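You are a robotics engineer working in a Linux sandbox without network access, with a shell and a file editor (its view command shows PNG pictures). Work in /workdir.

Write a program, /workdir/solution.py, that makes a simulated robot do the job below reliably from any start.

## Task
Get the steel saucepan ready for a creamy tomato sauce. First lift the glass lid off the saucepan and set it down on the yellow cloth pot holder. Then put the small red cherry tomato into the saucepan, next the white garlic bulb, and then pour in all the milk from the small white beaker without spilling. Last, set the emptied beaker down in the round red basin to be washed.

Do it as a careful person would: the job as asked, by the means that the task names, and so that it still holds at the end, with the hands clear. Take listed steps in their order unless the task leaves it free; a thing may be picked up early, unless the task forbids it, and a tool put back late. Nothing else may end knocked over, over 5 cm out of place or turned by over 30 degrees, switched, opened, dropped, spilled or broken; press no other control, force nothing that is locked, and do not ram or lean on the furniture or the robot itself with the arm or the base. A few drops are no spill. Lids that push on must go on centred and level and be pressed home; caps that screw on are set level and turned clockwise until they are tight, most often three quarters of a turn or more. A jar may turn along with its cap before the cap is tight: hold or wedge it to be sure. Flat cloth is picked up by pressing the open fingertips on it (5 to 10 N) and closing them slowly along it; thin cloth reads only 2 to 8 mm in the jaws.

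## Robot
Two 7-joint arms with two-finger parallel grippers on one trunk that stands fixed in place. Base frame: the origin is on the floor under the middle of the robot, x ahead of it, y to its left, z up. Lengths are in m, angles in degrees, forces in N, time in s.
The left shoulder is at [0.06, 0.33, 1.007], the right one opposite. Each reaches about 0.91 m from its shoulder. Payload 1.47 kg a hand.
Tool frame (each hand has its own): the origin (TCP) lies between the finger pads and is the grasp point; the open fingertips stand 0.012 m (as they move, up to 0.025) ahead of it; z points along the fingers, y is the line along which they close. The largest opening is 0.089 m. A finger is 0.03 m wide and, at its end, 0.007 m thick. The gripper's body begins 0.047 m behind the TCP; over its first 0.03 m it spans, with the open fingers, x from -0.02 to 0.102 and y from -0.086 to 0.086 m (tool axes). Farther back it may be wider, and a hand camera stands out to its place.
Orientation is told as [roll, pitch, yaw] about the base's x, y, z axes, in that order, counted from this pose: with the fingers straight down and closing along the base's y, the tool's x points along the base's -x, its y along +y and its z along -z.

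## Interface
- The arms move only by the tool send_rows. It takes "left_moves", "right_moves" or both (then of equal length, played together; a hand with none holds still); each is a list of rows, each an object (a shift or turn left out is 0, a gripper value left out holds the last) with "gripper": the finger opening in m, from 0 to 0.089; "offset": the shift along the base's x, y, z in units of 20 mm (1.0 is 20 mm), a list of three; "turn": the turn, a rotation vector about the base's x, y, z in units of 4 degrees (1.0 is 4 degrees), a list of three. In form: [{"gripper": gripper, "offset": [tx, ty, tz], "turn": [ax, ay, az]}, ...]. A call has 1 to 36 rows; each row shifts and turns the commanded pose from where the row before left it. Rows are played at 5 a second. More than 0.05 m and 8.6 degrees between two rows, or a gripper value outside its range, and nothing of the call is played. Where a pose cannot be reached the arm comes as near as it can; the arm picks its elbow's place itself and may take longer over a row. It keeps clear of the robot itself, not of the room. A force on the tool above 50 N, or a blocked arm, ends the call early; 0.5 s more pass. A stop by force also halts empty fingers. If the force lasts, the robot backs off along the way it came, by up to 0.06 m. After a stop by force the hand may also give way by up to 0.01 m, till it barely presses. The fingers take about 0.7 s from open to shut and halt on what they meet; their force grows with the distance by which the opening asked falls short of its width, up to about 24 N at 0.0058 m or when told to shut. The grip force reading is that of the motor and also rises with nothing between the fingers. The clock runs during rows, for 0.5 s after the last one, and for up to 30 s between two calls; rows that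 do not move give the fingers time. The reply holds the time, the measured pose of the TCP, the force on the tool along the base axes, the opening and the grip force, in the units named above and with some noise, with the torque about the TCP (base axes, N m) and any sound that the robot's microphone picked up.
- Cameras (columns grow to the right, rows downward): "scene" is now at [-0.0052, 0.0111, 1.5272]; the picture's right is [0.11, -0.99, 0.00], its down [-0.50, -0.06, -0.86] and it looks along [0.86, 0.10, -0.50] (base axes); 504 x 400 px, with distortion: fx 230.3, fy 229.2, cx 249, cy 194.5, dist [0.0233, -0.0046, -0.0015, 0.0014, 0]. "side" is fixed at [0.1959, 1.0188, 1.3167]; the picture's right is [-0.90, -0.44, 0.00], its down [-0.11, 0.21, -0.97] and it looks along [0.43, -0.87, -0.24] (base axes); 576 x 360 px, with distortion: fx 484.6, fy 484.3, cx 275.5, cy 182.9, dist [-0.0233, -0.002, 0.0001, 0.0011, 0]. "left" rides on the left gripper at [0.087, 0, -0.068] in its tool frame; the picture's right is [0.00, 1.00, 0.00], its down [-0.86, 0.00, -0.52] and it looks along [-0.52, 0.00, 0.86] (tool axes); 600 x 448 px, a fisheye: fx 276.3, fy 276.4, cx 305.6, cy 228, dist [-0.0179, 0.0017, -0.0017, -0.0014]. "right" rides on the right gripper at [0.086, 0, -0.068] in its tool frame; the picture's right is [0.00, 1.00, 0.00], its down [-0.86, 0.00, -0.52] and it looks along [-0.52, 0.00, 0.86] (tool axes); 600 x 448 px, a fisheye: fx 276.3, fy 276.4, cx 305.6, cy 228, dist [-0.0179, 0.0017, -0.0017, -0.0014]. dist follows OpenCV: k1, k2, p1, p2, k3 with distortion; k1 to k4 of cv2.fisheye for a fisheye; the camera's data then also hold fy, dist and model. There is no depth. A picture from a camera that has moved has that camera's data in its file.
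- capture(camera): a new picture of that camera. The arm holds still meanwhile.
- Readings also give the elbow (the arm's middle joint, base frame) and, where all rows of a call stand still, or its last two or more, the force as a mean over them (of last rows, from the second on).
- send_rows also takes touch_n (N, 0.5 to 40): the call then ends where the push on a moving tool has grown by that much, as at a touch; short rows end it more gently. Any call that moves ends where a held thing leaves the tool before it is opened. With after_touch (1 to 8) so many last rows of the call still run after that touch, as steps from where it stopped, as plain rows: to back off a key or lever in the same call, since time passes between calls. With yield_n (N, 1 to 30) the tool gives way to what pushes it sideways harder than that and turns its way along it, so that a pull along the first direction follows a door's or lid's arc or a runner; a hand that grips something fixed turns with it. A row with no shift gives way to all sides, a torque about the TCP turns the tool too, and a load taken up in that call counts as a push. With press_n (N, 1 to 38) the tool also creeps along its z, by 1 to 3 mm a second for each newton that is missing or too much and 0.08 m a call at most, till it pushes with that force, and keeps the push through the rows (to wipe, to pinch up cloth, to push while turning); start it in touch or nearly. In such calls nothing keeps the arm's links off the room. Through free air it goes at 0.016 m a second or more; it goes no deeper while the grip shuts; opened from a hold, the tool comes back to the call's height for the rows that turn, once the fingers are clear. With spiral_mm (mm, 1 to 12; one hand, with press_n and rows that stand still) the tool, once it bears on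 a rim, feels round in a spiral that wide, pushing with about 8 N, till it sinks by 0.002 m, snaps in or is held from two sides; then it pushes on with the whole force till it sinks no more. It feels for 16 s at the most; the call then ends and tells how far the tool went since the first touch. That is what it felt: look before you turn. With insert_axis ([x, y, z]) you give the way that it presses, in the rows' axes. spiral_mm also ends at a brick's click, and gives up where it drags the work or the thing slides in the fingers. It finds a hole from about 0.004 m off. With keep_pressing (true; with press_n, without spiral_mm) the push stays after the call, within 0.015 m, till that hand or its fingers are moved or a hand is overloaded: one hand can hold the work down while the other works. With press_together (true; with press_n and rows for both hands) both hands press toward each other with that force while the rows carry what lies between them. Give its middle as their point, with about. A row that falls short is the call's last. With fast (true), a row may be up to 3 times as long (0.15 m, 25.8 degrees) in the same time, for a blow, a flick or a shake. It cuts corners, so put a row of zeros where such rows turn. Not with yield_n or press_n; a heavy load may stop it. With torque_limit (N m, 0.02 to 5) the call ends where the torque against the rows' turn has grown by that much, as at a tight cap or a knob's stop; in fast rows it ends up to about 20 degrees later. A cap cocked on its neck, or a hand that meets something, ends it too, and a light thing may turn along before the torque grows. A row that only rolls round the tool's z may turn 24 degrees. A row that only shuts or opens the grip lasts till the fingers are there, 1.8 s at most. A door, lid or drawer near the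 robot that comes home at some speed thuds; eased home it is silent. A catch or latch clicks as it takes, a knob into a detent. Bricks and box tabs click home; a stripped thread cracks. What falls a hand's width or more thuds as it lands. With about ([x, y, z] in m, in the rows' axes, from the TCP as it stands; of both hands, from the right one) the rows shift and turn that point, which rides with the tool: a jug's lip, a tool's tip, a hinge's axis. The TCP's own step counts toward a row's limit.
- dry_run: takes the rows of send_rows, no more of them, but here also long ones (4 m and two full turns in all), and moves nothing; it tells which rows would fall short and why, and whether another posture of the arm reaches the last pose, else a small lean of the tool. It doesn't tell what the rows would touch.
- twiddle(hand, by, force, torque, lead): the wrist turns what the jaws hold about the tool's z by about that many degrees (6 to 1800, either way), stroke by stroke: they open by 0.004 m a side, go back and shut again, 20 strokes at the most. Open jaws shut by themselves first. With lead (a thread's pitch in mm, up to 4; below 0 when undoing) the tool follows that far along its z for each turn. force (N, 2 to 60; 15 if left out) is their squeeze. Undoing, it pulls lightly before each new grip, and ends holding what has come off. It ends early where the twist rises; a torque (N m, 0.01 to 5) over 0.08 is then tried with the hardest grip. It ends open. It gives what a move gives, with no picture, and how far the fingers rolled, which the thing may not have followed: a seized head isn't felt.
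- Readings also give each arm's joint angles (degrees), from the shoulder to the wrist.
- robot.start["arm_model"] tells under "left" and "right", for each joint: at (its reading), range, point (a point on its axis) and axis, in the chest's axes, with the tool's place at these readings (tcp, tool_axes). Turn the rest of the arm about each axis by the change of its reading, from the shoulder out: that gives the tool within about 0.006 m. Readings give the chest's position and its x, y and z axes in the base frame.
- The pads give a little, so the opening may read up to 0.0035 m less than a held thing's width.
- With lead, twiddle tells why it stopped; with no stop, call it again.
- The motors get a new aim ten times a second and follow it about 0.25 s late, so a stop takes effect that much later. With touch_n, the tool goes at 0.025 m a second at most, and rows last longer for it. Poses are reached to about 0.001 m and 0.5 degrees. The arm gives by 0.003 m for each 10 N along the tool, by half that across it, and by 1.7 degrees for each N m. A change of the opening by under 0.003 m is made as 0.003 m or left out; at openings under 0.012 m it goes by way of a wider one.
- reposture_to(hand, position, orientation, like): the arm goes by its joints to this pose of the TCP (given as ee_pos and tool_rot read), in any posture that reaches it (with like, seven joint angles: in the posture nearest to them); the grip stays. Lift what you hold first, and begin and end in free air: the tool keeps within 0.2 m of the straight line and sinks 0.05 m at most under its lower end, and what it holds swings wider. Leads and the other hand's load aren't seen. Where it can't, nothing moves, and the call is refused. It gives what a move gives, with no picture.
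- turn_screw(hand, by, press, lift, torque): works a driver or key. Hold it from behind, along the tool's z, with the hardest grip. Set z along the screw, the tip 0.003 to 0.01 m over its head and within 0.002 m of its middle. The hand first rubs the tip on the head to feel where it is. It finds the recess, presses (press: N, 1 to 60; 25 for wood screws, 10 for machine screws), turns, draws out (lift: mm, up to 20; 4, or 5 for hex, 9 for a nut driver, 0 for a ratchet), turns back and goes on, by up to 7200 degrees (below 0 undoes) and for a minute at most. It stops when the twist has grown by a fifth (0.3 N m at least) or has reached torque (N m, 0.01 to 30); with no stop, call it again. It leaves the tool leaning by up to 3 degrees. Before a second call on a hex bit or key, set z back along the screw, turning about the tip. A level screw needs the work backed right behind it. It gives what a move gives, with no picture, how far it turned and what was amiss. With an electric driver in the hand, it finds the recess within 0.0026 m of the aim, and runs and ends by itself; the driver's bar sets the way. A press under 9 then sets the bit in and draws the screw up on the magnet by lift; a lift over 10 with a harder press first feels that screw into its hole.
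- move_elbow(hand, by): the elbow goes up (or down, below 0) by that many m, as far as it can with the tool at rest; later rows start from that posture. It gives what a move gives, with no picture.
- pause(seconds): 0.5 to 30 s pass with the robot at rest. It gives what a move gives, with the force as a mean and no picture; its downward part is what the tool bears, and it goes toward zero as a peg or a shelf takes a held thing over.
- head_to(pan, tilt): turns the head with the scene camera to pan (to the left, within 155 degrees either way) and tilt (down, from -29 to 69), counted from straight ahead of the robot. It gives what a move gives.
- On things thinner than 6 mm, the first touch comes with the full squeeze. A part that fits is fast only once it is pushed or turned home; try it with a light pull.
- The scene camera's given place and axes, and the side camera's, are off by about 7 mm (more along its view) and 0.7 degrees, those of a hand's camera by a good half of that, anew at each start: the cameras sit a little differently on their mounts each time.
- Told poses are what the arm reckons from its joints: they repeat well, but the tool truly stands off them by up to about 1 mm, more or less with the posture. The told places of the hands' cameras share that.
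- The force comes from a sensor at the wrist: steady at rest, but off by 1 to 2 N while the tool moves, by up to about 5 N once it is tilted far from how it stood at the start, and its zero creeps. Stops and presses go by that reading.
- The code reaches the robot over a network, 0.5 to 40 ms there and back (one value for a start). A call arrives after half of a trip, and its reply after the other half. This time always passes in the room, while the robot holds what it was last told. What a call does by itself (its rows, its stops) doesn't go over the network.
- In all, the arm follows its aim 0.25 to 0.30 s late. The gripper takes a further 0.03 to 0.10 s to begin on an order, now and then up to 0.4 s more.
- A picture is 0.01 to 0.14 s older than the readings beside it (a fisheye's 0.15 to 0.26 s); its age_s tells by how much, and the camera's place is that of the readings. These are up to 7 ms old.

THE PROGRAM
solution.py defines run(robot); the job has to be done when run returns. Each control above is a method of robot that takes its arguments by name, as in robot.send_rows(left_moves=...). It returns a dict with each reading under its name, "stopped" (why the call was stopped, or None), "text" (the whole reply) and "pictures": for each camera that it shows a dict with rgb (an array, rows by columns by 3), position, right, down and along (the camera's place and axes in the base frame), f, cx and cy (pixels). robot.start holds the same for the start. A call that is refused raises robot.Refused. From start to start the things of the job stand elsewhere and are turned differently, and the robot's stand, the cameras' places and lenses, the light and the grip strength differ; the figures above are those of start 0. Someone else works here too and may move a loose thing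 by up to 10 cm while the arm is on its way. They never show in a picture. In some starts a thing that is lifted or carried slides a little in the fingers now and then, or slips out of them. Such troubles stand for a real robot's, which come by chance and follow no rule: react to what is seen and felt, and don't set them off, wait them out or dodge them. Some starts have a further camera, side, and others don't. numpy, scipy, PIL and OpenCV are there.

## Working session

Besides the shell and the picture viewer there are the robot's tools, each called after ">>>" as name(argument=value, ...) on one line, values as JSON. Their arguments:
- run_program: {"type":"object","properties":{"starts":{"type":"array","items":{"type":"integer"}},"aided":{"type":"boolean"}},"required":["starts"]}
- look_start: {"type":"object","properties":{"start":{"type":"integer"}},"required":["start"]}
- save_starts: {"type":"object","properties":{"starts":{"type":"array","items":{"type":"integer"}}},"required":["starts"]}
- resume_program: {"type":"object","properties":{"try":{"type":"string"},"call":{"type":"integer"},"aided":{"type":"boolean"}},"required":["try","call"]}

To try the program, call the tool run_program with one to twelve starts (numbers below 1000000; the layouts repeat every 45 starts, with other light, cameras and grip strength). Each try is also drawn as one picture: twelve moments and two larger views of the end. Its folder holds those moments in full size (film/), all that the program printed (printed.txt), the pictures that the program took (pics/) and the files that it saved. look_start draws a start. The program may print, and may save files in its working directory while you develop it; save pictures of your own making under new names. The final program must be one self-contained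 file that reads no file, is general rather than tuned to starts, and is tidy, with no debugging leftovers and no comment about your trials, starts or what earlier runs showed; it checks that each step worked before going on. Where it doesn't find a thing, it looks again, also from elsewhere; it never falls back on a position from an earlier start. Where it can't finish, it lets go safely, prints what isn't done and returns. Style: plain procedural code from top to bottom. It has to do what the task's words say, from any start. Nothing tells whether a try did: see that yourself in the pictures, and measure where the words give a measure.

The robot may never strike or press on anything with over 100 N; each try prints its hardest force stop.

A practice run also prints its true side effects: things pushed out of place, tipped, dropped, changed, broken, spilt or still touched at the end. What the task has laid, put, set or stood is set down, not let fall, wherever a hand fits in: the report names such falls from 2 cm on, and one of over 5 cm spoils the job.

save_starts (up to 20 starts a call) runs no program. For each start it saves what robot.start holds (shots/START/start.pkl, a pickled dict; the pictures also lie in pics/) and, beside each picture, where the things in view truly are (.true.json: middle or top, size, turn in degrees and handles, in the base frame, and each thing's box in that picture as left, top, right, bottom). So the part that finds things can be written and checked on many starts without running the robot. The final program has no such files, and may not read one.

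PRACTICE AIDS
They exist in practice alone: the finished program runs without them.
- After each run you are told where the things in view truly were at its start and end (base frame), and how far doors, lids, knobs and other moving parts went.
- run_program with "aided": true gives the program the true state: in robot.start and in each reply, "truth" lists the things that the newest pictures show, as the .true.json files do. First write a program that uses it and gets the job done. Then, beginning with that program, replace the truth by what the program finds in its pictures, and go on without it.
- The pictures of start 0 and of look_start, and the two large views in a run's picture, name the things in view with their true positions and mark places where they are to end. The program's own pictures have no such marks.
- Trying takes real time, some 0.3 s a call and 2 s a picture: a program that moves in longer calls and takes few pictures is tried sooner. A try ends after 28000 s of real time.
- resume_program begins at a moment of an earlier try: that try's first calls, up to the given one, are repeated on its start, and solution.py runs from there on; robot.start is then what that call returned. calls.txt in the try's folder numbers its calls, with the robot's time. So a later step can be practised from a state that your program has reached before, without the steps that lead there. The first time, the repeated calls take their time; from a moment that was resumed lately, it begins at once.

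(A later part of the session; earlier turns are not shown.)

```bash
cd /workdir; cat > dev/tab.py <<'E'
import json,glob,pickle,os,numpy as np
for s in range(45):
    T={}
    for f in glob.glob(f'shots/{s}/pics/*.true.json'):
        for t in json.load(open(f))['things']: T[t['name']]=t
    st=pickle.load(open(f'shots/{s}/start.pkl','rb'))
    g=lambda n:('%.3f,%6.3f'%tuple(T[n]['centre'][:2]) if n in T else '   -  ')
    print('%2d'%s,'side' in st['pictures'],'lid',g('saucepan lid'),T.get('saucepan',{}).get('yaw'),'hold',g('yellow pot holder'),'basin',g('enamel basin'),'jug',g('milk jug'),'gar',g('garlic bulb'),'tom',g('cherry tomato'),'L',np.round(st['left_ee_pos'],2),'R',np.round(st['right_ee_pos'],2),st['head pan, tilt'], T['saucepan lid']['centre'][2], st['left_tool_rot'],st['right_tool_rot'])
E
python3 dev/tab.py
cat > dev/mont.py <<'E'
import sys,cv2,numpy as np
def mont(files,out,cols,scale=1.0):
    ims=[cv2.imread(f) for f in files]
    ims=[cv2.resize(i,None,fx=scale,fy=scale,interpolation=cv2.INTER_AREA if scale<1 else cv2.INTER_CUBIC) for i in ims]
    h=max(i.shape[0] for i in ims);w=max(i.shape[1] for i in ims)
    rows=(len(ims)+cols-1)//cols
    M=np.zeros((rows*h,cols*w,3),np.uint8)
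    for k,(i,f) in enumerate(zip(ims,files)):
        r,c=divmod(k,cols);M[r*h:r*h+i.shape[0],c*w:c*w+i.shape[1]]=i
        cv2.putText(M,f[-32:],(c*w+3,r*h+14),0,0.45,(0,255,255),1)
    cv2.imwrite(out,M)
if __name__=='__main__':
    mont(sys.argv[4:],sys.argv[1],int(sys.argv[2]),float(sys.argv[3]))
E
python3 dev/mont.py /tmp/m.png 3 1 $(for s in 0 1 2 3 4 6 8 14 16; do echo shots/$s/pics/000_scene.png; done)
```

```text
 0 True lid 0.680, 0.270 90.0 hold 0.719,-0.255 basin 0.834, 0.006 jug 0.554, 0.098 gar 0.549,-0.197 tom 0.555,-0.307 L [0.27 0.54 1.28] R [ 0.36 -0.16  1.24] [6.6, 30.2] 1.015 [0.0, 0.0, 0.0] [0.0, 0.0, 0.0]
 1 True lid 0.680, 0.270 90.0 hold 0.719,-0.255 basin 0.806,-0.002 jug 0.546, 0.085 gar 0.563,-0.245 tom 0.550,-0.346 L [0.27 0.53 1.28] R [ 0.35 -0.18  1.24] [4.7, 33.6] 1.015 [0.0, 0.0, 0.0] [0.0, 0.0, 0.0]
 2 True lid 0.680, 0.170 90.0 hold 0.719,-0.355 basin 0.810,-0.103 jug 0.568, 0.020 gar 0.582,-0.131 tom 0.581,-0.226 L [0.29 0.52 1.28] R [ 0.27 -0.17  1.29] [1.1, 38.8] 1.015 [0.0, 0.0, 0.0] [0.0, 0.0, -0.1]
 3 True lid 0.680, 0.270 90.0 hold 0.719,-0.255 basin 0.760, 0.000 jug 0.538, 0.069 gar 0.540,-0.023 tom 0.544,-0.261 L [0.26 0.54 1.24] R [ 0.36 -0.16  1.24] [3.5, 31.1] 1.015 [0.0, 0.0, 0.0] [0.0, 0.1, 0.0]
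 4 True lid 0.680, 0.320 90.0 hold 0.719,-0.205 basin 0.777, 0.028 jug 0.547, 0.168 gar 0.584, 0.059 tom 0.584,-0.257 L [0.24 0.56 1.24] R [ 0.31 -0.09  1.24] [7.4, 35.1] 1.015 [0.1, 0.0, -0.1] [0.1, 0.0, 0.0]
 5 True lid 0.680, 0.220 90.0 hold 0.719,-0.305 basin 0.809,-0.051 jug 0.577, 0.044 gar 0.568,-0.103 tom 0.560,-0.029 L [0.27 0.54 1.29] R [ 0.37 -0.12  1.24] [3.2, 34.3] 1.015 [-0.1, 0.1, 0.1] [0.0, 0.0, 0.0]
 6 True lid 0.730, 0.220 90.0 hold 0.769,-0.305 basin 0.821,-0.057 jug 0.614, 0.046 gar 0.627,-0.092 tom 0.602,-0.204 L [0.27 0.53 1.27] R [ 0.28 -0.15  1.31] [5.2, 46.9] 1.015 [-0.1, 0.1, 0.1] [0.0, 0.0, 0.0]
 7 True lid 0.680, 0.220 90.0 hold 0.719,-0.305 basin 0.760,-0.050 jug 0.550, 0.069 gar 0.549,-0.106 tom 0.567,-0.233 L [0.27 0.53 1.24] R [ 0.37 -0.11  1.24] [8.1, 45.5] 1.015 [0.0, 0.0, 0.0] [0.0, 0.0, 0.0]
 8 True lid 0.680, 0.270 90.0 hold 0.719,-0.255 basin 0.760, 0.000 jug 0.570, 0.110 gar 0.554, 0.010 tom 0.549,-0.190 L [0.33 0.21 1.24] R [ 0.37 -0.14  1.24] [12.4, 35.8] 1.015 [-0.1, 0.0, 0.0] [0.0, 0.0, 0.0]
 9 True lid 0.680, 0.220 90.0 hold 0.719,-0.305 basin 0.760,-0.050 jug 0.560, 0.046 gar 0.548,-0.240 tom 0.591,-0.149 L [0.28 0.53 1.24] R [ 0.28 -0.15  1.31] [-0.3, 36.6] 1.015 [-0.2, 0.1, 0.0] [0.0, -0.1, 0.0]
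10 True lid 0.680, 0.220 90.0 hold 0.719,-0.305 basin 0.795,-0.030 jug 0.565, 0.011 gar 0.536,-0.104 tom 0.542,-0.248 L [0.28 0.53 1.24] R [ 0.28 -0.15  1.29] [4.4, 40.4] 1.015 [0.0, -0.1, 0.0] [-0.1, 0.0, 0.0]
11 True lid 0.680, 0.220 90.0 hold 0.719,-0.305 basin 0.817,-0.061 jug 0.565,-0.065 gar 0.540,-0.287 tom 0.622, 0.049 L [0.28 0.53 1.29] R [ 0.37 -0.13  1.24] [-0.6, 44.8] 1.015 [0.0, 0.0, 0.0] [0.0, 0.0, 0.0]
12 True lid 0.680, 0.270 90.0 hold 0.719,-0.255 basin 0.827,-0.004 jug 0.544, 0.116 gar 0.610,-0.094 tom 0.582,-0.186 L [0.26 0.55 1.24] R [ 0.36 -0.15  1.24] [8.8, 46.6] 1.015 [0.0, 0.0, 0.0] [0.0, -0.1, 0.1]
13 True lid 0.680, 0.220 90.0 hold 0.719,-0.305 basin 0.789,-0.041 jug 0.548, 0.007 gar 0.570,-0.128 tom 0.584,-0.197 L [0.28 0.53 1.24] R [ 0.31 -0.1   1.27] [9.5, 40.5] 1.015 [0.1, 0.1, 0.0] [0.1, 0.0, 0.0]
14 True lid 0.361, 0.601 135.0 hold 0.759, 0.257 basin 0.631, 0.484 jug 0.397, 0.367 gar 0.504, 0.281 tom 0.643, 0.156 L [0.15 0.61 1.24] R [0.32 0.03 1.24] [42.0, 34.9] 1.015 [0.0, 0.0, 0.0] [0.1, -0.1, -0.1]
15 True lid 0.680, 0.270 90.0 hold 0.719,-0.255 basin 0.810, 0.023 jug 0.551, 0.086 gar 0.589,-0.100 tom 0.566,-0.286 L [0.26 0.54 1.29] R [ 0.37 -0.12  1.24] [7.4, 33.2] 1.015 [0.0, 0.1, -0.1] [0.0, 0.0, 0.0]
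16 True lid 0.680, 0.170 90.0 hold 0.719,-0.355 basin 0.762,-0.075 jug 0.570, 0.010 gar 0.565,-0.092 tom 0.578,-0.270 L [0.3  0.12 1.3 ] R [ 0.35 -0.18  1.24] [-1.0, 36.8] 1.015 [0.0, 0.0, 0.0] [0.0, 0.0, 0.0]
17 True lid 0.680, 0.220 90.0 hold 0.719,-0.305 basin 0.760,-0.050 jug 0.567, 0.000 gar 0.554,-0.274 tom 0.577,-0.127 L [0.28 0.53 1.24] R [ 0.29 -0.14  1.31] [3.9, 31.3] 1.015 [0.0, 0.0, 0.0] [0.1, -0.1, 0.0]
18 True lid 0.680, 0.270 90.0 hold 0.719,-0.255 basin 0.852, 0.001 jug 0.570, 0.110 gar 0.565,-0.073 tom 0.586,-0.221 L [0.26 0.54 1.28] R [ 0.37 -0.14  1.24] [8.5, 34.2] 1.015 [-0.2, 0.0, 0.1] [0.0, 0.0, 0.0]
19 True lid 0.680, 0.220 90.0 hold 0.719,-0.305 basin 0.787,-0.062 jug 0.557, 0.034 gar 0.574,-0.100 tom 0.568,-0.365 L [0.28 0.52 1.24] R [ 0.34 -0.2   1.24] [7.9, 36.2] 1.015 [0.0, 0.0, 0.0] [0.1, 0.0, 0.2]
20 True lid 0.680, 0.170 90.0 hold 0.719,-0.355 basin 0.760,-0.100 jug 0.570, 0.010 gar 0.574,-0.088 tom 0.583,-0.198 L [0.28 0.52 1.24] R [ 0.34 -0.2   1.27] [3.0, 31.5] 1.015 [0.0, 0.0, 0.0] [-0.1, 0.0, 0.2]
21 True lid 0.680, 0.220 90.0 hold 0.719,-0.305 basin 0.760,-0.050 jug 0.552, 0.065 gar 0.543,-0.051 tom 0.541,-0.404 L [0.28 0.53 1.3 ] R [ 0.28 -0.15  1.3 ] [6.9, 31.0] 1.015 [0.0, 0.0, 0.0] [0.0, 0.0, 0.0]
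22 True lid 0.680, 0.220 90.0 hold 0.719,-0.305 basin 0.881,-0.040 jug 0.570, 0.060 gar 0.681,-0.157 tom 0.613,-0.129 L [0.36 0.15 1.24] R [ 0.35 -0.18  1.27] [-2.0, 39.3] 1.015 [0.0, 0.0, 0.0] [0.0, -0.1, 0.0]
23 True lid 0.680, 0.270 90.0 hold 0.719,-0.255 basin 0.798, 0.013 jug 0.565, 0.051 gar 0.546,-0.051 tom 0.555,-0.158 L [0.26 0.55 1.24] R [ 0.36 -0.15  1.24] [9.5, 45.8] 1.015 [0.1, 0.0, 0.1] [0.0, -0.1, 0.0]
24 True lid 0.680, 0.270 90.0 hold 0.719,-0.255 basin 0.807,-0.014 jug 0.554, 0.078 gar 0.577,-0.073 tom 0.549,-0.205 L [0.26 0.54 1.3 ] R [ 0.3  -0.11  1.29] [10.1, 47.8] 1.015 [0.0, 0.0, 0.0] [0.0, 0.0, 0.0]
25 True lid 0.730, 0.170 90.0 hold 0.769,-0.355 basin 0.858,-0.119 jug 0.607,-0.005 gar 0.620,-0.107 tom 0.601,-0.292 L [0.29 0.52 1.24] R [ 0.35 -0.17  1.24] [-3.4, 32.8] 1.015 [0.0, 0.1, 0.0] [-0.1, 0.0, 0.2]
26 True lid 0.325, 0.636 135.0 hold 0.724, 0.293 basin 0.595, 0.532 jug 0.361, 0.445 gar 0.419, 0.339 tom 0.506, 0.288 L [0.25 0.31 1.32] R [0.32 0.03 1.24] [44.2, 45.1] 1.015 [0.1, 0.0, 0.0] [0.0, 0.0, -0.1]
27 True lid 0.637,-0.325 45.0 hold 0.293,-0.723 basin 0.502,-0.573 jug 0.446,-0.360 gar 0.364,-0.404 tom 0.181,-0.608 L [ 0.39 -0.05  1.24] R [ 0.38 -0.51  1.24] [-35.1, 38.4] 1.015 [0.0, -0.1, 0.1] [0.0, -0.1, -0.1]
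28 True lid 0.680, 0.270 90.0 hold 0.719,-0.255 basin 0.760, 0.000 jug 0.563, 0.068 gar 0.578,-0.110 tom 0.577,-0.191 L [0.26 0.54 1.3 ] R [ 0.31 -0.08  1.24] [5.8, 46.7] 1.015 [0.0, 0.0, 0.0] [0.0, 0.0, 0.0]
29 True lid 0.680, 0.220 90.0 hold 0.719,-0.305 basin 0.760,-0.050 jug 0.549, 0.009 gar 0.546,-0.294 tom 0.632,-0.411 L [0.29 0.52 1.28] R [ 0.29 -0.14  1.31] [-0.1, 33.3] 1.015 [-0.1, 0.0, 0.0] [0.0, 0.0, 0.1]
30 True lid 0.680, 0.270 90.0 hold 0.719,-0.255 basin 0.760, 0.000 jug 0.552, 0.119 gar 0.553,-0.080 tom 0.556,-0.234 L [0.29 0.14 1.32] R [ 0.31 -0.09  1.24] [3.7, 34.9] 1.015 [0.0, 0.0, 0.0] [-0.1, 0.0, -0.1]
31 True lid 0.680, 0.270 90.0 hold 0.719,-0.255 basin 0.820,-0.008 jug 0.544, 0.095 gar 0.539,-0.061 tom 0.551,-0.364 L [0.27 0.54 1.28] R [ 0.3  -0.11  1.27] [2.7, 38.4] 1.015 [0.0, 0.0, 0.0] [0.1, 0.0, -0.2]
32 True lid 0.680, 0.170 90.0 hold 0.719,-0.355 basin 0.778,-0.111 jug 0.559,-0.030 gar 0.560,-0.130 tom 0.594,-0.203 L [0.29 0.51 1.24] R [ 0.28 -0.15  1.32] [1.5, 34.0] 1.015 [-0.1, 0.0, 0.0] [0.0, 0.1, 0.1]
33 True lid 0.680, 0.170 90.0 hold 0.719,-0.355 basin 0.840,-0.094 jug 0.605, 0.000 gar 0.553,-0.271 tom 0.574,-0.339 L [0.29 0.51 1.24] R [ 0.36 -0.16  1.24] [0.9, 30.0] 1.015 [0.0, 0.0, 0.0] [0.0, 0.0, 0.1]
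34 True lid 0.680, 0.170 90.0 hold 0.719,-0.355 basin 0.795,-0.116 jug 0.570, 0.010 gar 0.573,-0.089 tom 0.575,-0.327 L [0.29 0.13 1.3 ] R [ 0.34 -0.2   1.27] [-5.2, 46.2] 1.015 [0.0, 0.0, 0.0] [0.0, 0.0, 0.1]
35 True lid 0.680, 0.220 90.0 hold 0.719,-0.305 basin 0.760,-0.050 jug 0.550, 0.051 gar 0.566,-0.086 tom 0.581,-0.250 L [0.27 0.53 1.24] R [ 0.36 -0.15  1.24] [-0.2, 44.1] 1.015 [-0.1, 0.1, 0.1] [0.0, 0.0, 0.0]
36 True lid 0.680, 0.270 90.0 hold 0.719,-0.255 basin 0.811,-0.001 jug 0.579, 0.065 gar 0.626,-0.105 tom 0.558,-0.092 L [0.26 0.55 1.24] R [ 0.31 -0.08  1.24] [8.9, 29.9] 1.015 [-0.1, -0.1, 0.0] [0.0, 0.1, 0.1]
37 True lid 0.680, 0.220 90.0 hold 0.719,-0.305 basin 0.797,-0.048 jug 0.573,-0.081 gar 0.560,-0.297 tom 0.544,-0.168 L [0.29 0.52 1.3 ] R [ 0.36 -0.15  1.24] [1.0, 31.8] 1.015 [0.0, 0.0, 0.0] [-0.1, 0.0, 0.0]
38 True lid 0.680, 0.220 90.0 hold 0.719,-0.305 basin 0.806,-0.025 jug 0.573, 0.031 gar 0.554,-0.292 tom 0.577,-0.212 L [0.28 0.53 1.24] R [ 0.35 -0.17  1.27] [7.8, 38.4] 1.015 [-0.1, 0.0, 0.0] [0.0, 0.0, 0.0]
39 True lid 0.680, 0.170 90.0 hold 0.719,-0.355 basin 0.788,-0.094 jug 0.570, 0.010 gar 0.581,-0.118 tom 0.559,-0.340 L [0.29 0.51 1.24] R [ 0.29 -0.15  1.29] [2.5, 34.4] 1.015 [0.0, 0.0, -0.1] [0.0, -0.1, -0.1]
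40 True lid 0.680, 0.170 90.0 hold 0.719,-0.355 basin 0.827,-0.108 jug 0.594, 0.026 gar 0.610,-0.107 tom 0.530,-0.215 L [0.31 0.09 1.29] R [ 0.29 -0.14  1.28] [7.6, 44.6] 1.015 [0.0, 0.0, 0.0] [0.0, 0.0, 0.0]
41 True lid 0.730, 0.220 90.0 hold 0.769,-0.305 basin 0.855,-0.064 jug 0.605, 0.002 gar 0.596,-0.101 tom 0.587,-0.202 L [0.28 0.53 1.24] R [ 0.3  -0.1   1.26] [-0.8, 36.6] 1.015 [0.0, 0.0, 0.0] [0.0, 0.0, 0.0]
42 True lid 0.680, 0.220 90.0 hold 0.719,-0.305 basin 0.837,-0.044 jug 0.541, 0.222 gar 0.543,-0.038 tom 0.643,-0.179 L [0.27 0.17 1.31] R [ 0.31 -0.08  1.24] [3.6, 42.0] 1.015 [0.0, 0.0, 0.0] [-0.1, 0.0, 0.0]
43 True lid 0.730, 0.220 90.0 hold 0.769,-0.305 basin 0.825,-0.048 jug 0.604, 0.050 gar 0.606,-0.172 tom 0.616,-0.257 L [0.28 0.53 1.28] R [ 0.37 -0.13  1.24] [3.5, 45.7] 1.015 [-0.1, 0.0, 0.0] [0.0, 0.0, 0.0]
44 True lid 0.325, 0.636 135.0 hold 0.724, 0.293 basin 0.610, 0.565 jug 0.382, 0.416 gar 0.503, 0.337 tom 0.544, 0.208 L [0.24 0.31 1.31] R [0.31 0.06 1.24] [47.3, 41.2] 1.015 [-0.1, 0.0, 0.0] [0.0, 0.0, 0.0]
```

View /tmp/m.png

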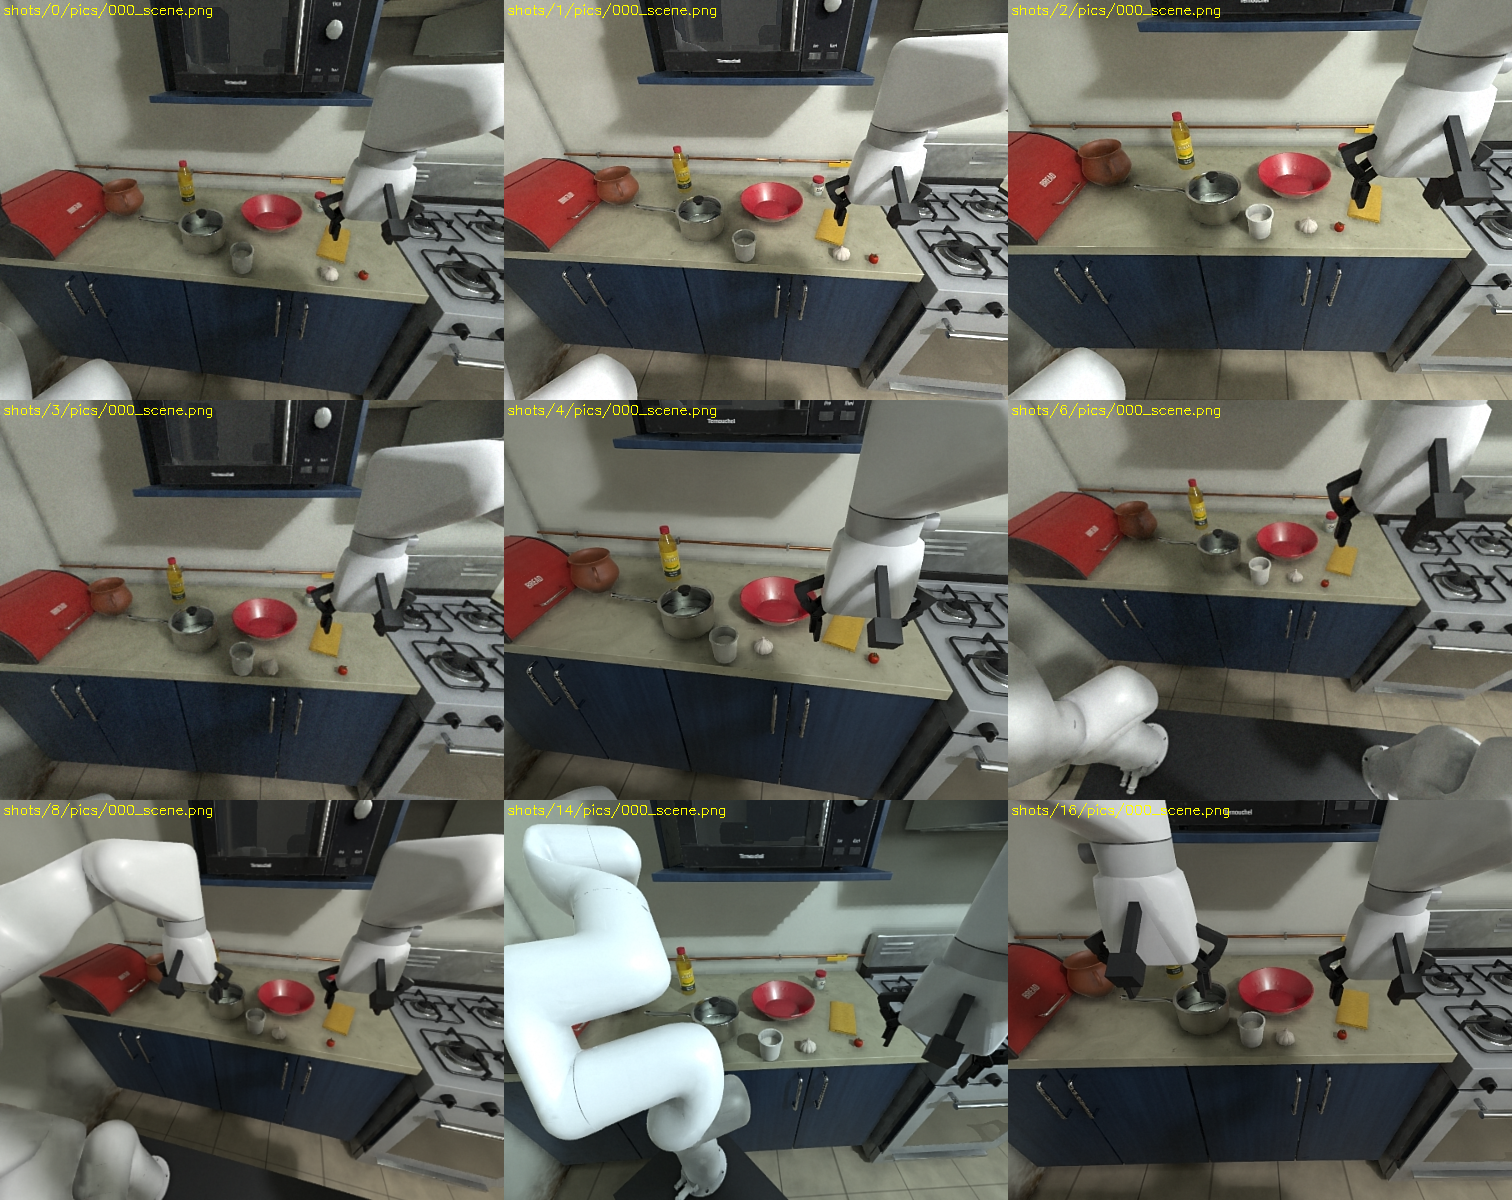

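```bash
cd /workdir; python3 - <<'E'
import cv2
a=cv2.imread('shots/0/pics/000_side.png')[150:320,100:400]
b=cv2.imread('shots/2/pics/000_scene.png')[100:270,100:400]
import numpy as np
cv2.imwrite('/tmp/a.png',cv2.resize(np.vstack([a,b]),None,fx=4,fy=4,interpolation=cv2.INTER_CUBIC))
E
python3 dev/mont.py /tmp/m.png 3 0.85 $(for s in 14 26 27 44; do echo shots/$s/pics/000_scene.png shots/$s/pics/000_left.png shots/$s/pics/000_right.png; done)
```

```text
(no output)
```

View /tmp/a.png

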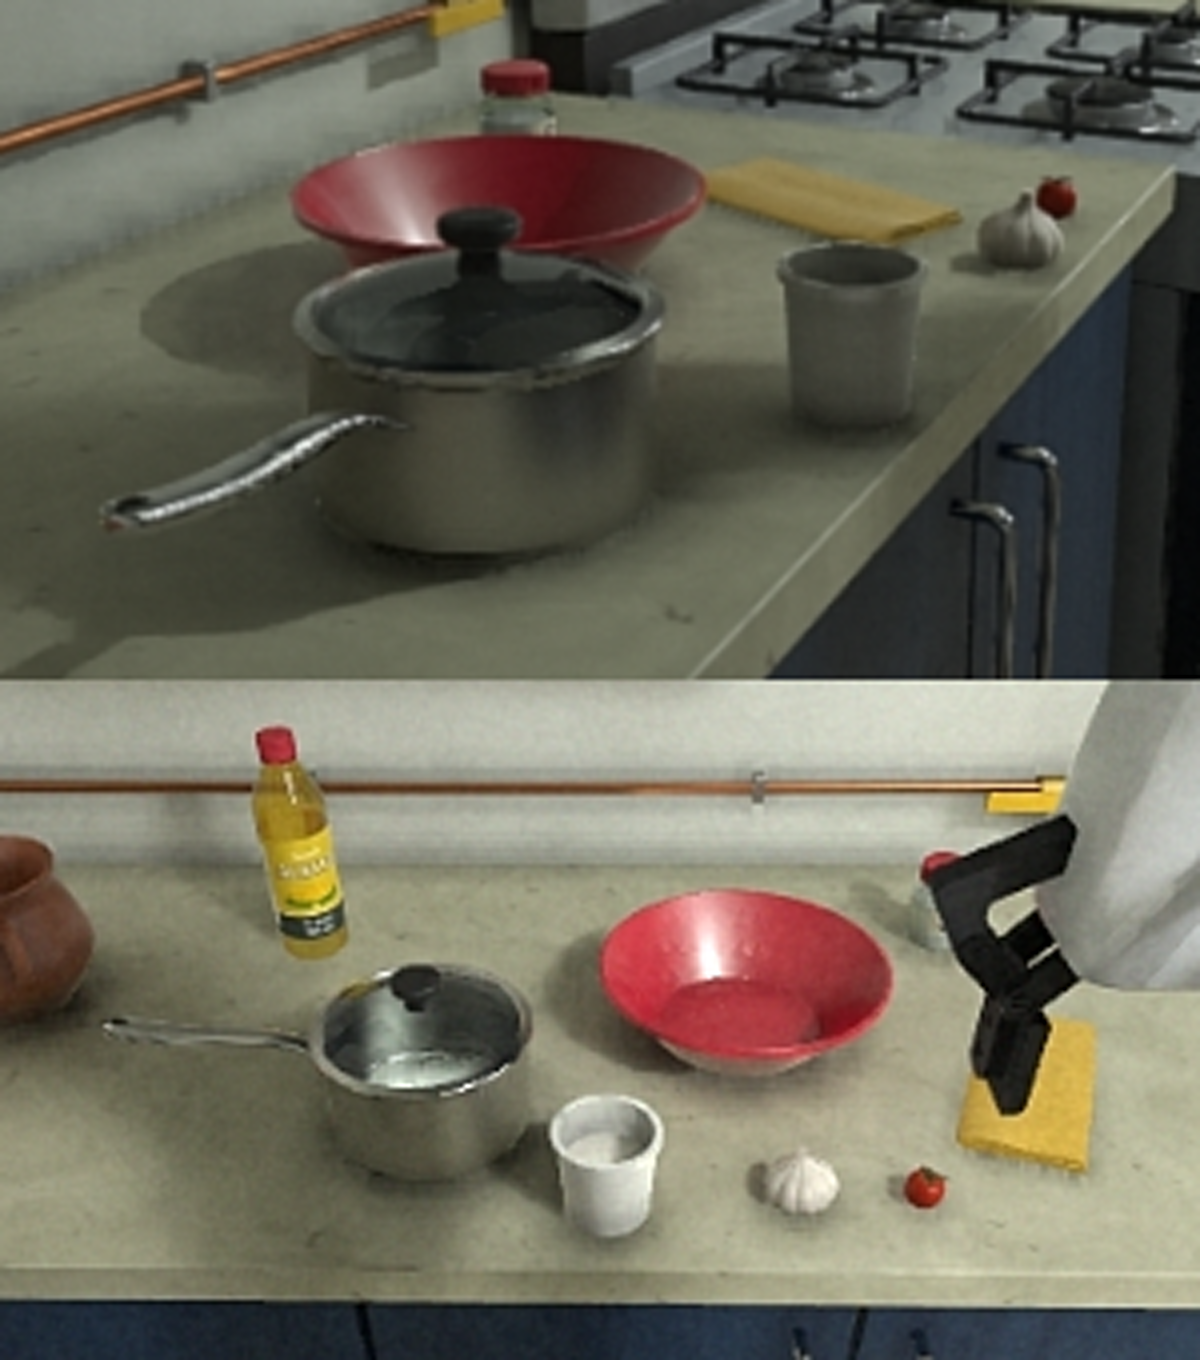

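View /tmp/m.png

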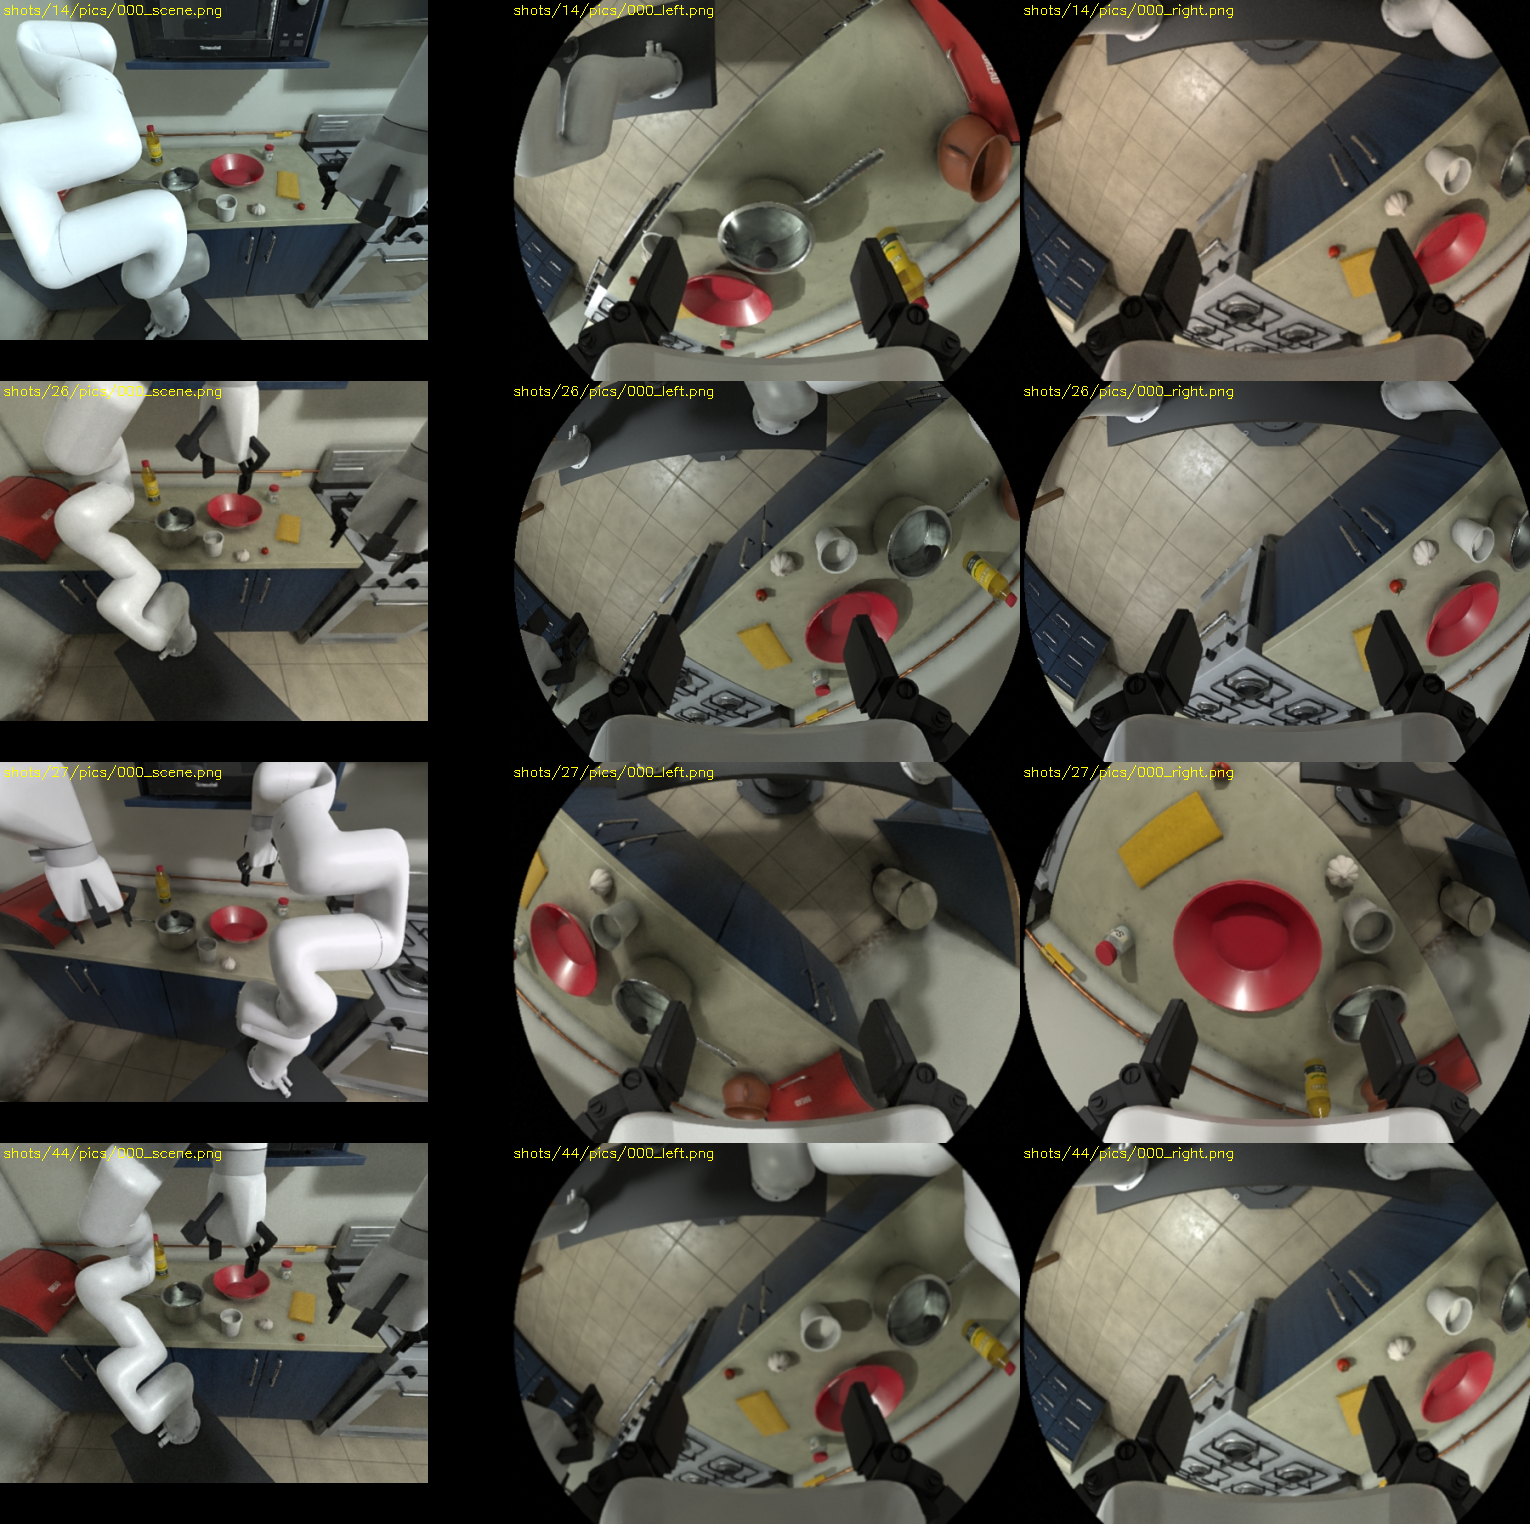

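```bash
cd /workdir; cat > solution.py <<'E'
import numpy as np, time
from scipy.spatial.transform import Rotation as Rot
R0=np.diag([-1.,1,-1])
def pose(r,h):
    return np.array(r[h+'_ee_pos']), Rot.from_euler('xyz',r[h+'_tool_rot'],degrees=True).as_matrix()@R0
def ori(az,pitch,roll=0):
    # pitch 90 = straight down
    return Rot.from_euler('z',az,degrees=True).as_matrix()@Rot.from_euler('y',-(90-pitch),degrees=True).as_matrix()@R0@Rot.from_euler('z',roll,degrees=True).as_matrix()
def rows(r,h,p,R,g=None):
    p0,Ra=pose(r,h)
    d=np.array(p)-p0; w=np.degrees(Rot.from_matrix(R@Ra.T).as_rotvec())
    n=int(max(1,np.ceil(np.linalg.norm(d)/0.03),np.ceil(np.linalg.norm(w)/7)))
    return [dict(offset=list(d/n/0.02),turn=list(w/n/4),**({} if g is None else {'gripper':g})) for _ in range(n)]
def show(r):
    print(r['text']); print({k:(list(v) if k=='pictures' else type(v).__name__) for k,v in r.items()}); print()
def run(robot):
    print([a for a in dir(robot) if not a.startswith('_')])
    r=robot.start
    r=robot.send_rows(right_moves=rows(r,'right',[0.45,-0.25,1.15],ori(0,90))); show(r)
    d=robot.dry_run(left_moves=rows(r,'left',[0.9,0.0,1.15],ori(0,90))); print(d)
    d=robot.dry_run(left_moves=rows(r,'left',[0.5,0.3,1.15],ori(0,45))); print(d)
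    r=robot.send_rows(left_moves=rows(r,'left',[0.5,0.3,1.15],ori(0,45))); show(r)
    r=robot.capture(camera='left'); show(r)
    r=robot.capture(camera='scene'); 
    r=robot.capture(camera='side'); 
    r=robot.send_rows(left_moves=rows(r,'left',[0.62,0.27,1.12],ori(0,60))); show(r)
    r=robot.capture(camera='left');
    r=robot.capture(camera='side'); 
    r=robot.send_rows(left_moves=rows(r,'left',[0.52,0.27,1.06],ori(0,15))); show(r)
    r=robot.capture(camera='left');
    r=robot.capture(camera='side'); 
    r=robot.head_to(pan=0,tilt=35); show(r)
    r=robot.pause(seconds=1); show(r)
E
```

```text
(no output)
```

>>> run_program(starts=[0], aided=true)

```text
start 0: the program crashed; ended at 5 s after 7 calls; force stops 0; side effects: none; picture: runs/004_start0/film.png
truly, at the start (base frame, m): saucepan lid middle [0.68, 0.27, 1.015], turned 0.0 degrees; yellow pot holder middle [0.719, -0.255, 0.905], its own corners [[0.797, -0.332, 0.903], [0.797, -0.331, 0.909], [0.612, -0.259, 0.909], [0.611, -0.263, 0.903]], 58% lying open; cherry tomato middle [0.555, -0.307, 0.914], turned 55.0 degrees; saucepan middle [0.68, 0.353, 0.949], turned 90.0 degrees; garlic bulb middle [0.549, -0.197, 0.926], turned -58.0 degrees; milk jug middle [0.554, 0.098, 0.943], turned -171.0 degrees; enamel basin middle [0.834, 0.006, 0.936], turned 91.0 degrees; microwave start button middle [0.72, -0.141, 1.489], slid to -0.0 (shut 0.0, open 0.002); microwave stop button middle [0.72, -0.097, 1.489], slid to -0.0 (shut 0.0, open 0.002)
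truly, at the end (base frame, m): saucepan lid middle [0.68, 0.27, 1.015], turned 0.0 degrees; yellow pot holder middle [0.719, -0.255, 0.905], its own corners [[0.797, -0.332, 0.903], [0.797, -0.331, 0.909], [0.612, -0.259, 0.909], [0.611, -0.263, 0.903]], 58% lying open; cherry tomato middle [0.555, -0.307, 0.914], turned 55.0 degrees; saucepan middle [0.68, 0.353, 0.949], turned 90.0 degrees; garlic bulb middle [0.549, -0.197, 0.926], turned -58.0 degrees; milk jug middle [0.554, 0.098, 0.943], turned -171.0 degrees; enamel basin middle [0.834, 0.006, 0.936], turned 91.0 degrees; microwave start button middle [0.72, -0.141, 1.489], slid to -0.0 (shut 0.0, open 0.002)
truly, parts that move: microwave start button slides from 0 (shut) to 2 (open) mm: -0 at the start, -0 to -0 on the way, -0 at the end; microwave stop button slides from 0 (shut) to 2 (open) mm: -0 at the start, -0 to -0 on the way, -0 at the end
 0.26, 0.072], 'yaw': 91.0, 'tilt': 0, 'foot_top_z': [0.9, 0.972]}, {'name': 'microwave start button', 'centre': [0.72, -0.141, 1.489], 'handles': [[0.718, -0.141, 1.489]], 'moves': 'slides', 'axis': [1.0, 0.0, 0.0], 'now': -0.0, 'shut_open': [0.0, 0.002]}], 'pictures': {}}
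clock: 4.8
left_ee_pos: [0.4996, 0.3003, 1.1505]
left_tool_rot: [0.2, -44.6, 0.1]
left_force: [-3.0, 0.9, 0.0]
left_moment: [-0.1, -0.32, -0.11]
left_width: 0.0887
left_grip_force: 0.1
left_joint angles: [-41.3, -47.6, 34.4, 137.3, 43.4, 43.6, 152.9]
left_elbow: [-0.0609, 0.1839, 1.2368]
right_ee_pos: [0.4496, -0.2502, 1.1496]
right_tool_rot: [0.0, 0.0, 0.0]
right_force: [-0.2, 0.1, 0.0]
right_moment: [-0.01, -0.03, 0.0]
right_width: 0.0887
right_grip_force: 0.0
right_joint angles: [65.3, -19.7, -42.1, 100.5, -13.1, 94.2, -156.1]
right_elbow: [0.066, -0.4009, 1.296]
left joints allow a turn about the tool's z of: [360.0, -40.0]
chest position: [0.0001, 0.0, 1.0069]
chest axes: [[1.0, 0.0, 0.0001], [0.0, 1.0, 0.0], [-0.0001, 0.0, 1.0]]
head pan, tilt: [6.6, 30.2]
{'stopped': 'NoneType', 'text': 'str', 'clock': 'float', 'left_ee_pos': 'list', 'left_tool_rot': 'list', 'left_force': 'list', 'left_moment': 'list', 'left_width': 'float', 'left_grip_force': 'float', 'left_joint angles': 'list', 'left_elbow': 'list', 'right_ee_pos': 'list', 'right_tool_rot': 'list', 'right_force': 'list', 'right_moment': 'list', 'right_width': 'float', 'right_grip_force': 'float', 'right_joint angles': 'list', 'right_elbow': 'list', "left joints allow a turn about the tool's z of": 'list', 'chest position': 'list', 'chest axes': 'list', 'head pan, tilt': 'list', 'truth': 'list', 'pictures': []}

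taken
{'stopped': 'NoneType', 'text': 'str', 'taken': 'str', 'truth': 'list', 'pictures': ['left']}

Traceback (most recent call last):
  File "solution.py", line 26, in run
    r=robot.send_rows(left_moves=rows(r,'left',[0.62,0.27,1.12],ori(0,60))); show(r)
                                 ~~~~^^^^^^^^^^^^^^^^^^^^^^^^^^^^^^^^^^^^^
  File "solution.py", line 10, in rows
    p0,Ra=pose(r,h)
          ~~~~^^^^^
  File "solution.py", line 5, in pose
    return np.array(r[h+'_ee_pos']), Rot.from_euler('xyz',r[h+'_tool_rot'],degrees=True).as_matrix()@R0
                    ~^^^^^^^^^^^^^
KeyError: 'left_ee_pos'
```

```bash
cd /workdir; ls -R runs/004_start0 | head -40; cat runs/004_start0/calls.txt | cut -c1-300; head -1 runs/004_start0/printed.txt; grep -n "^{'" runs/004_start0/printed.txt | cut -c1-900 | sed -n 2,3p
```

```text
runs/004_start0:
calls.txt
film
film.png
pics
printed.txt
solution.py

runs/004_start0/film:
00_0s.png
01_0s.png
02_0s.png
03_5s.png
04_5s.png
05_5s.png
06_5s.png
07_5s.png
08_5s.png
09_5s.png
10_5s.png
11_5s.png

runs/004_start0/pics:
000_left.json
000_left.png
000_right.json
000_right.png
000_scene.json
000_scene.png
000_side.json
000_side.png
005_left.json
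005_left.png
006_scene.json
006_scene.png
007_side.json
007_side.png
1 1.8 s send_rows
2 1.8 s dry_run
3 1.8 s dry_run
4 4.8 s send_rows
5 4.8 s capture
6 4.8 s capture
7 4.9 s capture
['Refused', 'start']
25:{'stopped': None, 'text': 'left hand would fall short: row 16, 17, 18, 19, 20, 21, 22, 23, 24, 25, 26, 27, 28, 29 (row 16: joint 7 at its end (1 is at the shoulder); short by 0.027 m and 0.0 degrees; no clear posture reaches the last pose from here)', 'left hand would fall short': 'row 16, 17, 18, 19, 20, 21, 22, 23, 24, 25, 26, 27, 28, 29 (row 16: joint 7 at its end (1 is at the shoulder); short by 0.027 m and 0.0 degrees; no clear posture reaches the last pose from here)', 'truth': [{'name': 'saucepan lid', 'centre': [0.68, 0.27, 1.015], 'size': [0.18, 0.18, 0.058], 'yaw': 0.0, 'tilt': 0, 'foot_top_z': [0.986, 1.045], 'handles': [[0.68, 0.27, 1.038]]}, {'name': 'yellow pot holder', 'centre': [0.719, -0.255, 0.905], 'corners': [[0.643, -0.168, 0.903], [0.611, -0.263, 0.903], [0.797, -0.332, 0.903], [0.83, -0.238, 0.903]], 'top_z': 0.911, 'own_corners': [[0.797, -0.332, 0.903], [0.797
26:{'stopped': None, 'text': 'every row is in reach', 'every row is in reach': '', 'truth': [{'name': 'saucepan lid', 'centre': [0.68, 0.27, 1.015], 'size': [0.18, 0.18, 0.058], 'yaw': 0.0, 'tilt': 0, 'foot_top_z': [0.986, 1.045], 'handles': [[0.68, 0.27, 1.038]]}, {'name': 'yellow pot holder', 'centre': [0.719, -0.255, 0.905], 'corners': [[0.643, -0.168, 0.903], [0.611, -0.263, 0.903], [0.797, -0.332, 0.903], [0.83, -0.238, 0.903]], 'top_z': 0.911, 'own_corners': [[0.797, -0.332, 0.903], [0.797, -0.331, 0.909], [0.612, -0.259, 0.909], [0.611, -0.263, 0.903]], 'lies_open': 0.58}, {'name': 'cherry tomato', 'centre': [0.555, -0.307, 0.914], 'size': [0.03, 0.03, 0.027], 'yaw': 55.0, 'tilt':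 0, 'foot_top_z': [0.9, 0.927]}, {'name': 'saucepan', 'centre': [0.68, 0.353, 0.949], 'size': [0.344, 0.178, 0.097], 'yaw': 90.0, 'tilt': 0, 'foot_top_z': [0.9, 0.997], 'handles': [[0.68, 0.463, 0.985]]},
```

```bash
cd /workdir; cat > dev/kin.py <<'E'
import numpy as np, pickle
from scipy.spatial.transform import Rotation as Rot
def rotm(axis,a):
    x,y,z=axis; K=np.array([[0,-z,y],[z,0,-x],[-y,x,0]])
    return np.eye(3)+np.sin(a)*K+(1-np.cos(a))*K@K
def model(st,h):
    m=st['arm_model'][h]; c=np.array(st['chest position'])
    ax=np.array(m['axis']); ax/=np.linalg.norm(ax,axis=1)[:,None]
    return dict(at=np.radians(m['at']),rng=np.radians(m['range']),pt=np.array(m['point'])+c,ax=ax,tcp=np.array(m['tcp'])+c,R=np.array(m['tool_axes']).T)
def fk(m,q):
    R=np.eye(3);t=np.zeros(3);P=[];A=[]
    for i in range(7):
        P.append(R@m['pt'][i]+t);A.append(R@m['ax'][i])
        Ri=rotm(m['ax'][i],q[i]-m['at'][i])
        t=t+R@(m['pt'][i]-Ri@m['pt'][i]);R=R@Ri
    return R@m['tcp']+t,R@m['R'],np.array(P),np.array(A)
def jac(p,P,A):
    return np.vstack([np.cross(A,p-P).T,A.T])
def ik(m,q,p,R,it=30,W=None):
    q=q.copy()
    for _ in range(it):
        pc,Rc,P,A=fk(m,q)
        e=np.r_[p-pc,Rot.from_matrix(R@Rc.T).as_rotvec()]
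        if np.abs(e).max()<1e-5: break
        J=jac(pc,P,A)
        dq=J.T@np.linalg.solve(J@J.T+1e-5*np.eye(6),e)
        q=np.clip(q+dq*min(1,0.3/np.abs(dq).max()),m['rng'][:,0],m['rng'][:,1])
    return q,np.linalg.norm(e[:3]),np.linalg.norm(e[3:])
R0=np.diag([-1.,1,-1])
def ori(az,pitch,roll=0):
    return Rot.from_euler('z',az,degrees=True).as_matrix()@Rot.from_euler('y',-(90-pitch),degrees=True).as_matrix()@R0@Rot.from_euler('z',roll,degrees=True).as_matrix()
def follow(m,q,p,R,n=30):
    p0,Ra,_,_=fk(m,q); w=Rot.from_matrix(R@Ra.T).as_rotvec()
    for s in np.linspace(0,1,n+1)[1:]:
        q,a,b=ik(m,q,p0+s*(np.array(p)-p0),Rot.from_rotvec(w*s).as_matrix()@Ra)
    return q,a,b
if __name__=='__main__':
    np.set_printoptions(precision=3,suppress=True,linewidth=150)
    st=pickle.load(open('shots/0/start.pkl','rb'))
    m=model(st,'right'); print(np.degrees(follow(m,m['at'],[.45,-.25,1.15],ori(0,90))[0]),[65.3,-19.7,-42.1,100.5,-13.1,94.2,-156.1])
    print(fk(m,np.zeros(7)))
    m=model(st,'left'); print(np.degrees(follow(m,m['at'],[.5,.3,1.15],ori(0,45))[0]),[-41.3,-47.6,34.4,137.3,43.4,43.6,152.9])
    print(fk(m,np.zeros(7)))
E
python3 dev/kin.py; python3 dev/mont.py /tmp/m.png 3 1 runs/004_start0/pics/00[567]*.png
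```

```text
[  66.336  -19.974  -42.783  100.435  -13.455   94.379 -155.722] [65.3, -19.7, -42.1, 100.5, -13.1, 94.2, -156.1]
(array([-0.041, -0.33 ,  1.889]), array([[-1.,  0.,  0.],
       [-0., -1.,  0.],
       [ 0.,  0.,  1.]]), array([[ 0.06 , -0.33 ,  1.007],
       [ 0.06 , -0.33 ,  1.007],
       [ 0.06 , -0.33 ,  1.3  ],
       [ 0.113, -0.33 ,  1.3  ],
       [ 0.035, -0.33 ,  1.642],
       [ 0.035, -0.33 ,  1.642],
       [-0.041, -0.33 ,  1.739]]), array([[ 0.,  0.,  1.],
       [-0.,  1.,  0.],
       [ 0.,  0.,  1.],
       [-0.,  1., -0.],
       [ 0., -0.,  1.],
       [-0.,  1., -0.],
       [ 0.,  0.,  1.]]))
[-41.412 -47.81   34.551 137.558  44.334  43.44  152.109] [-41.3, -47.6, 34.4, 137.3, 43.4, 43.6, 152.9]
(array([-0.041,  0.33 ,  1.889]), array([[-1.,  0., -0.],
       [-0., -1.,  0.],
       [-0.,  0.,  1.]]), array([[ 0.06 ,  0.33 ,  1.007],
       [ 0.06 ,  0.33 ,  1.007],
       [ 0.06 ,  0.33 ,  1.3  ],
       [ 0.113,  0.33 ,  1.3  ],
       [ 0.035,  0.33 ,  1.642],
       [ 0.035,  0.33 ,  1.642],
       [-0.041,  0.33 ,  1.739]]), array([[ 0.,  0., -1.],
       [-0.,  1.,  0.],
       [ 0., -0., -1.],
       [-0.,  1., -0.],
       [-0., -0., -1.],
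       [-0.,  1., -0.],
       [ 0., -0., -1.]]))
```

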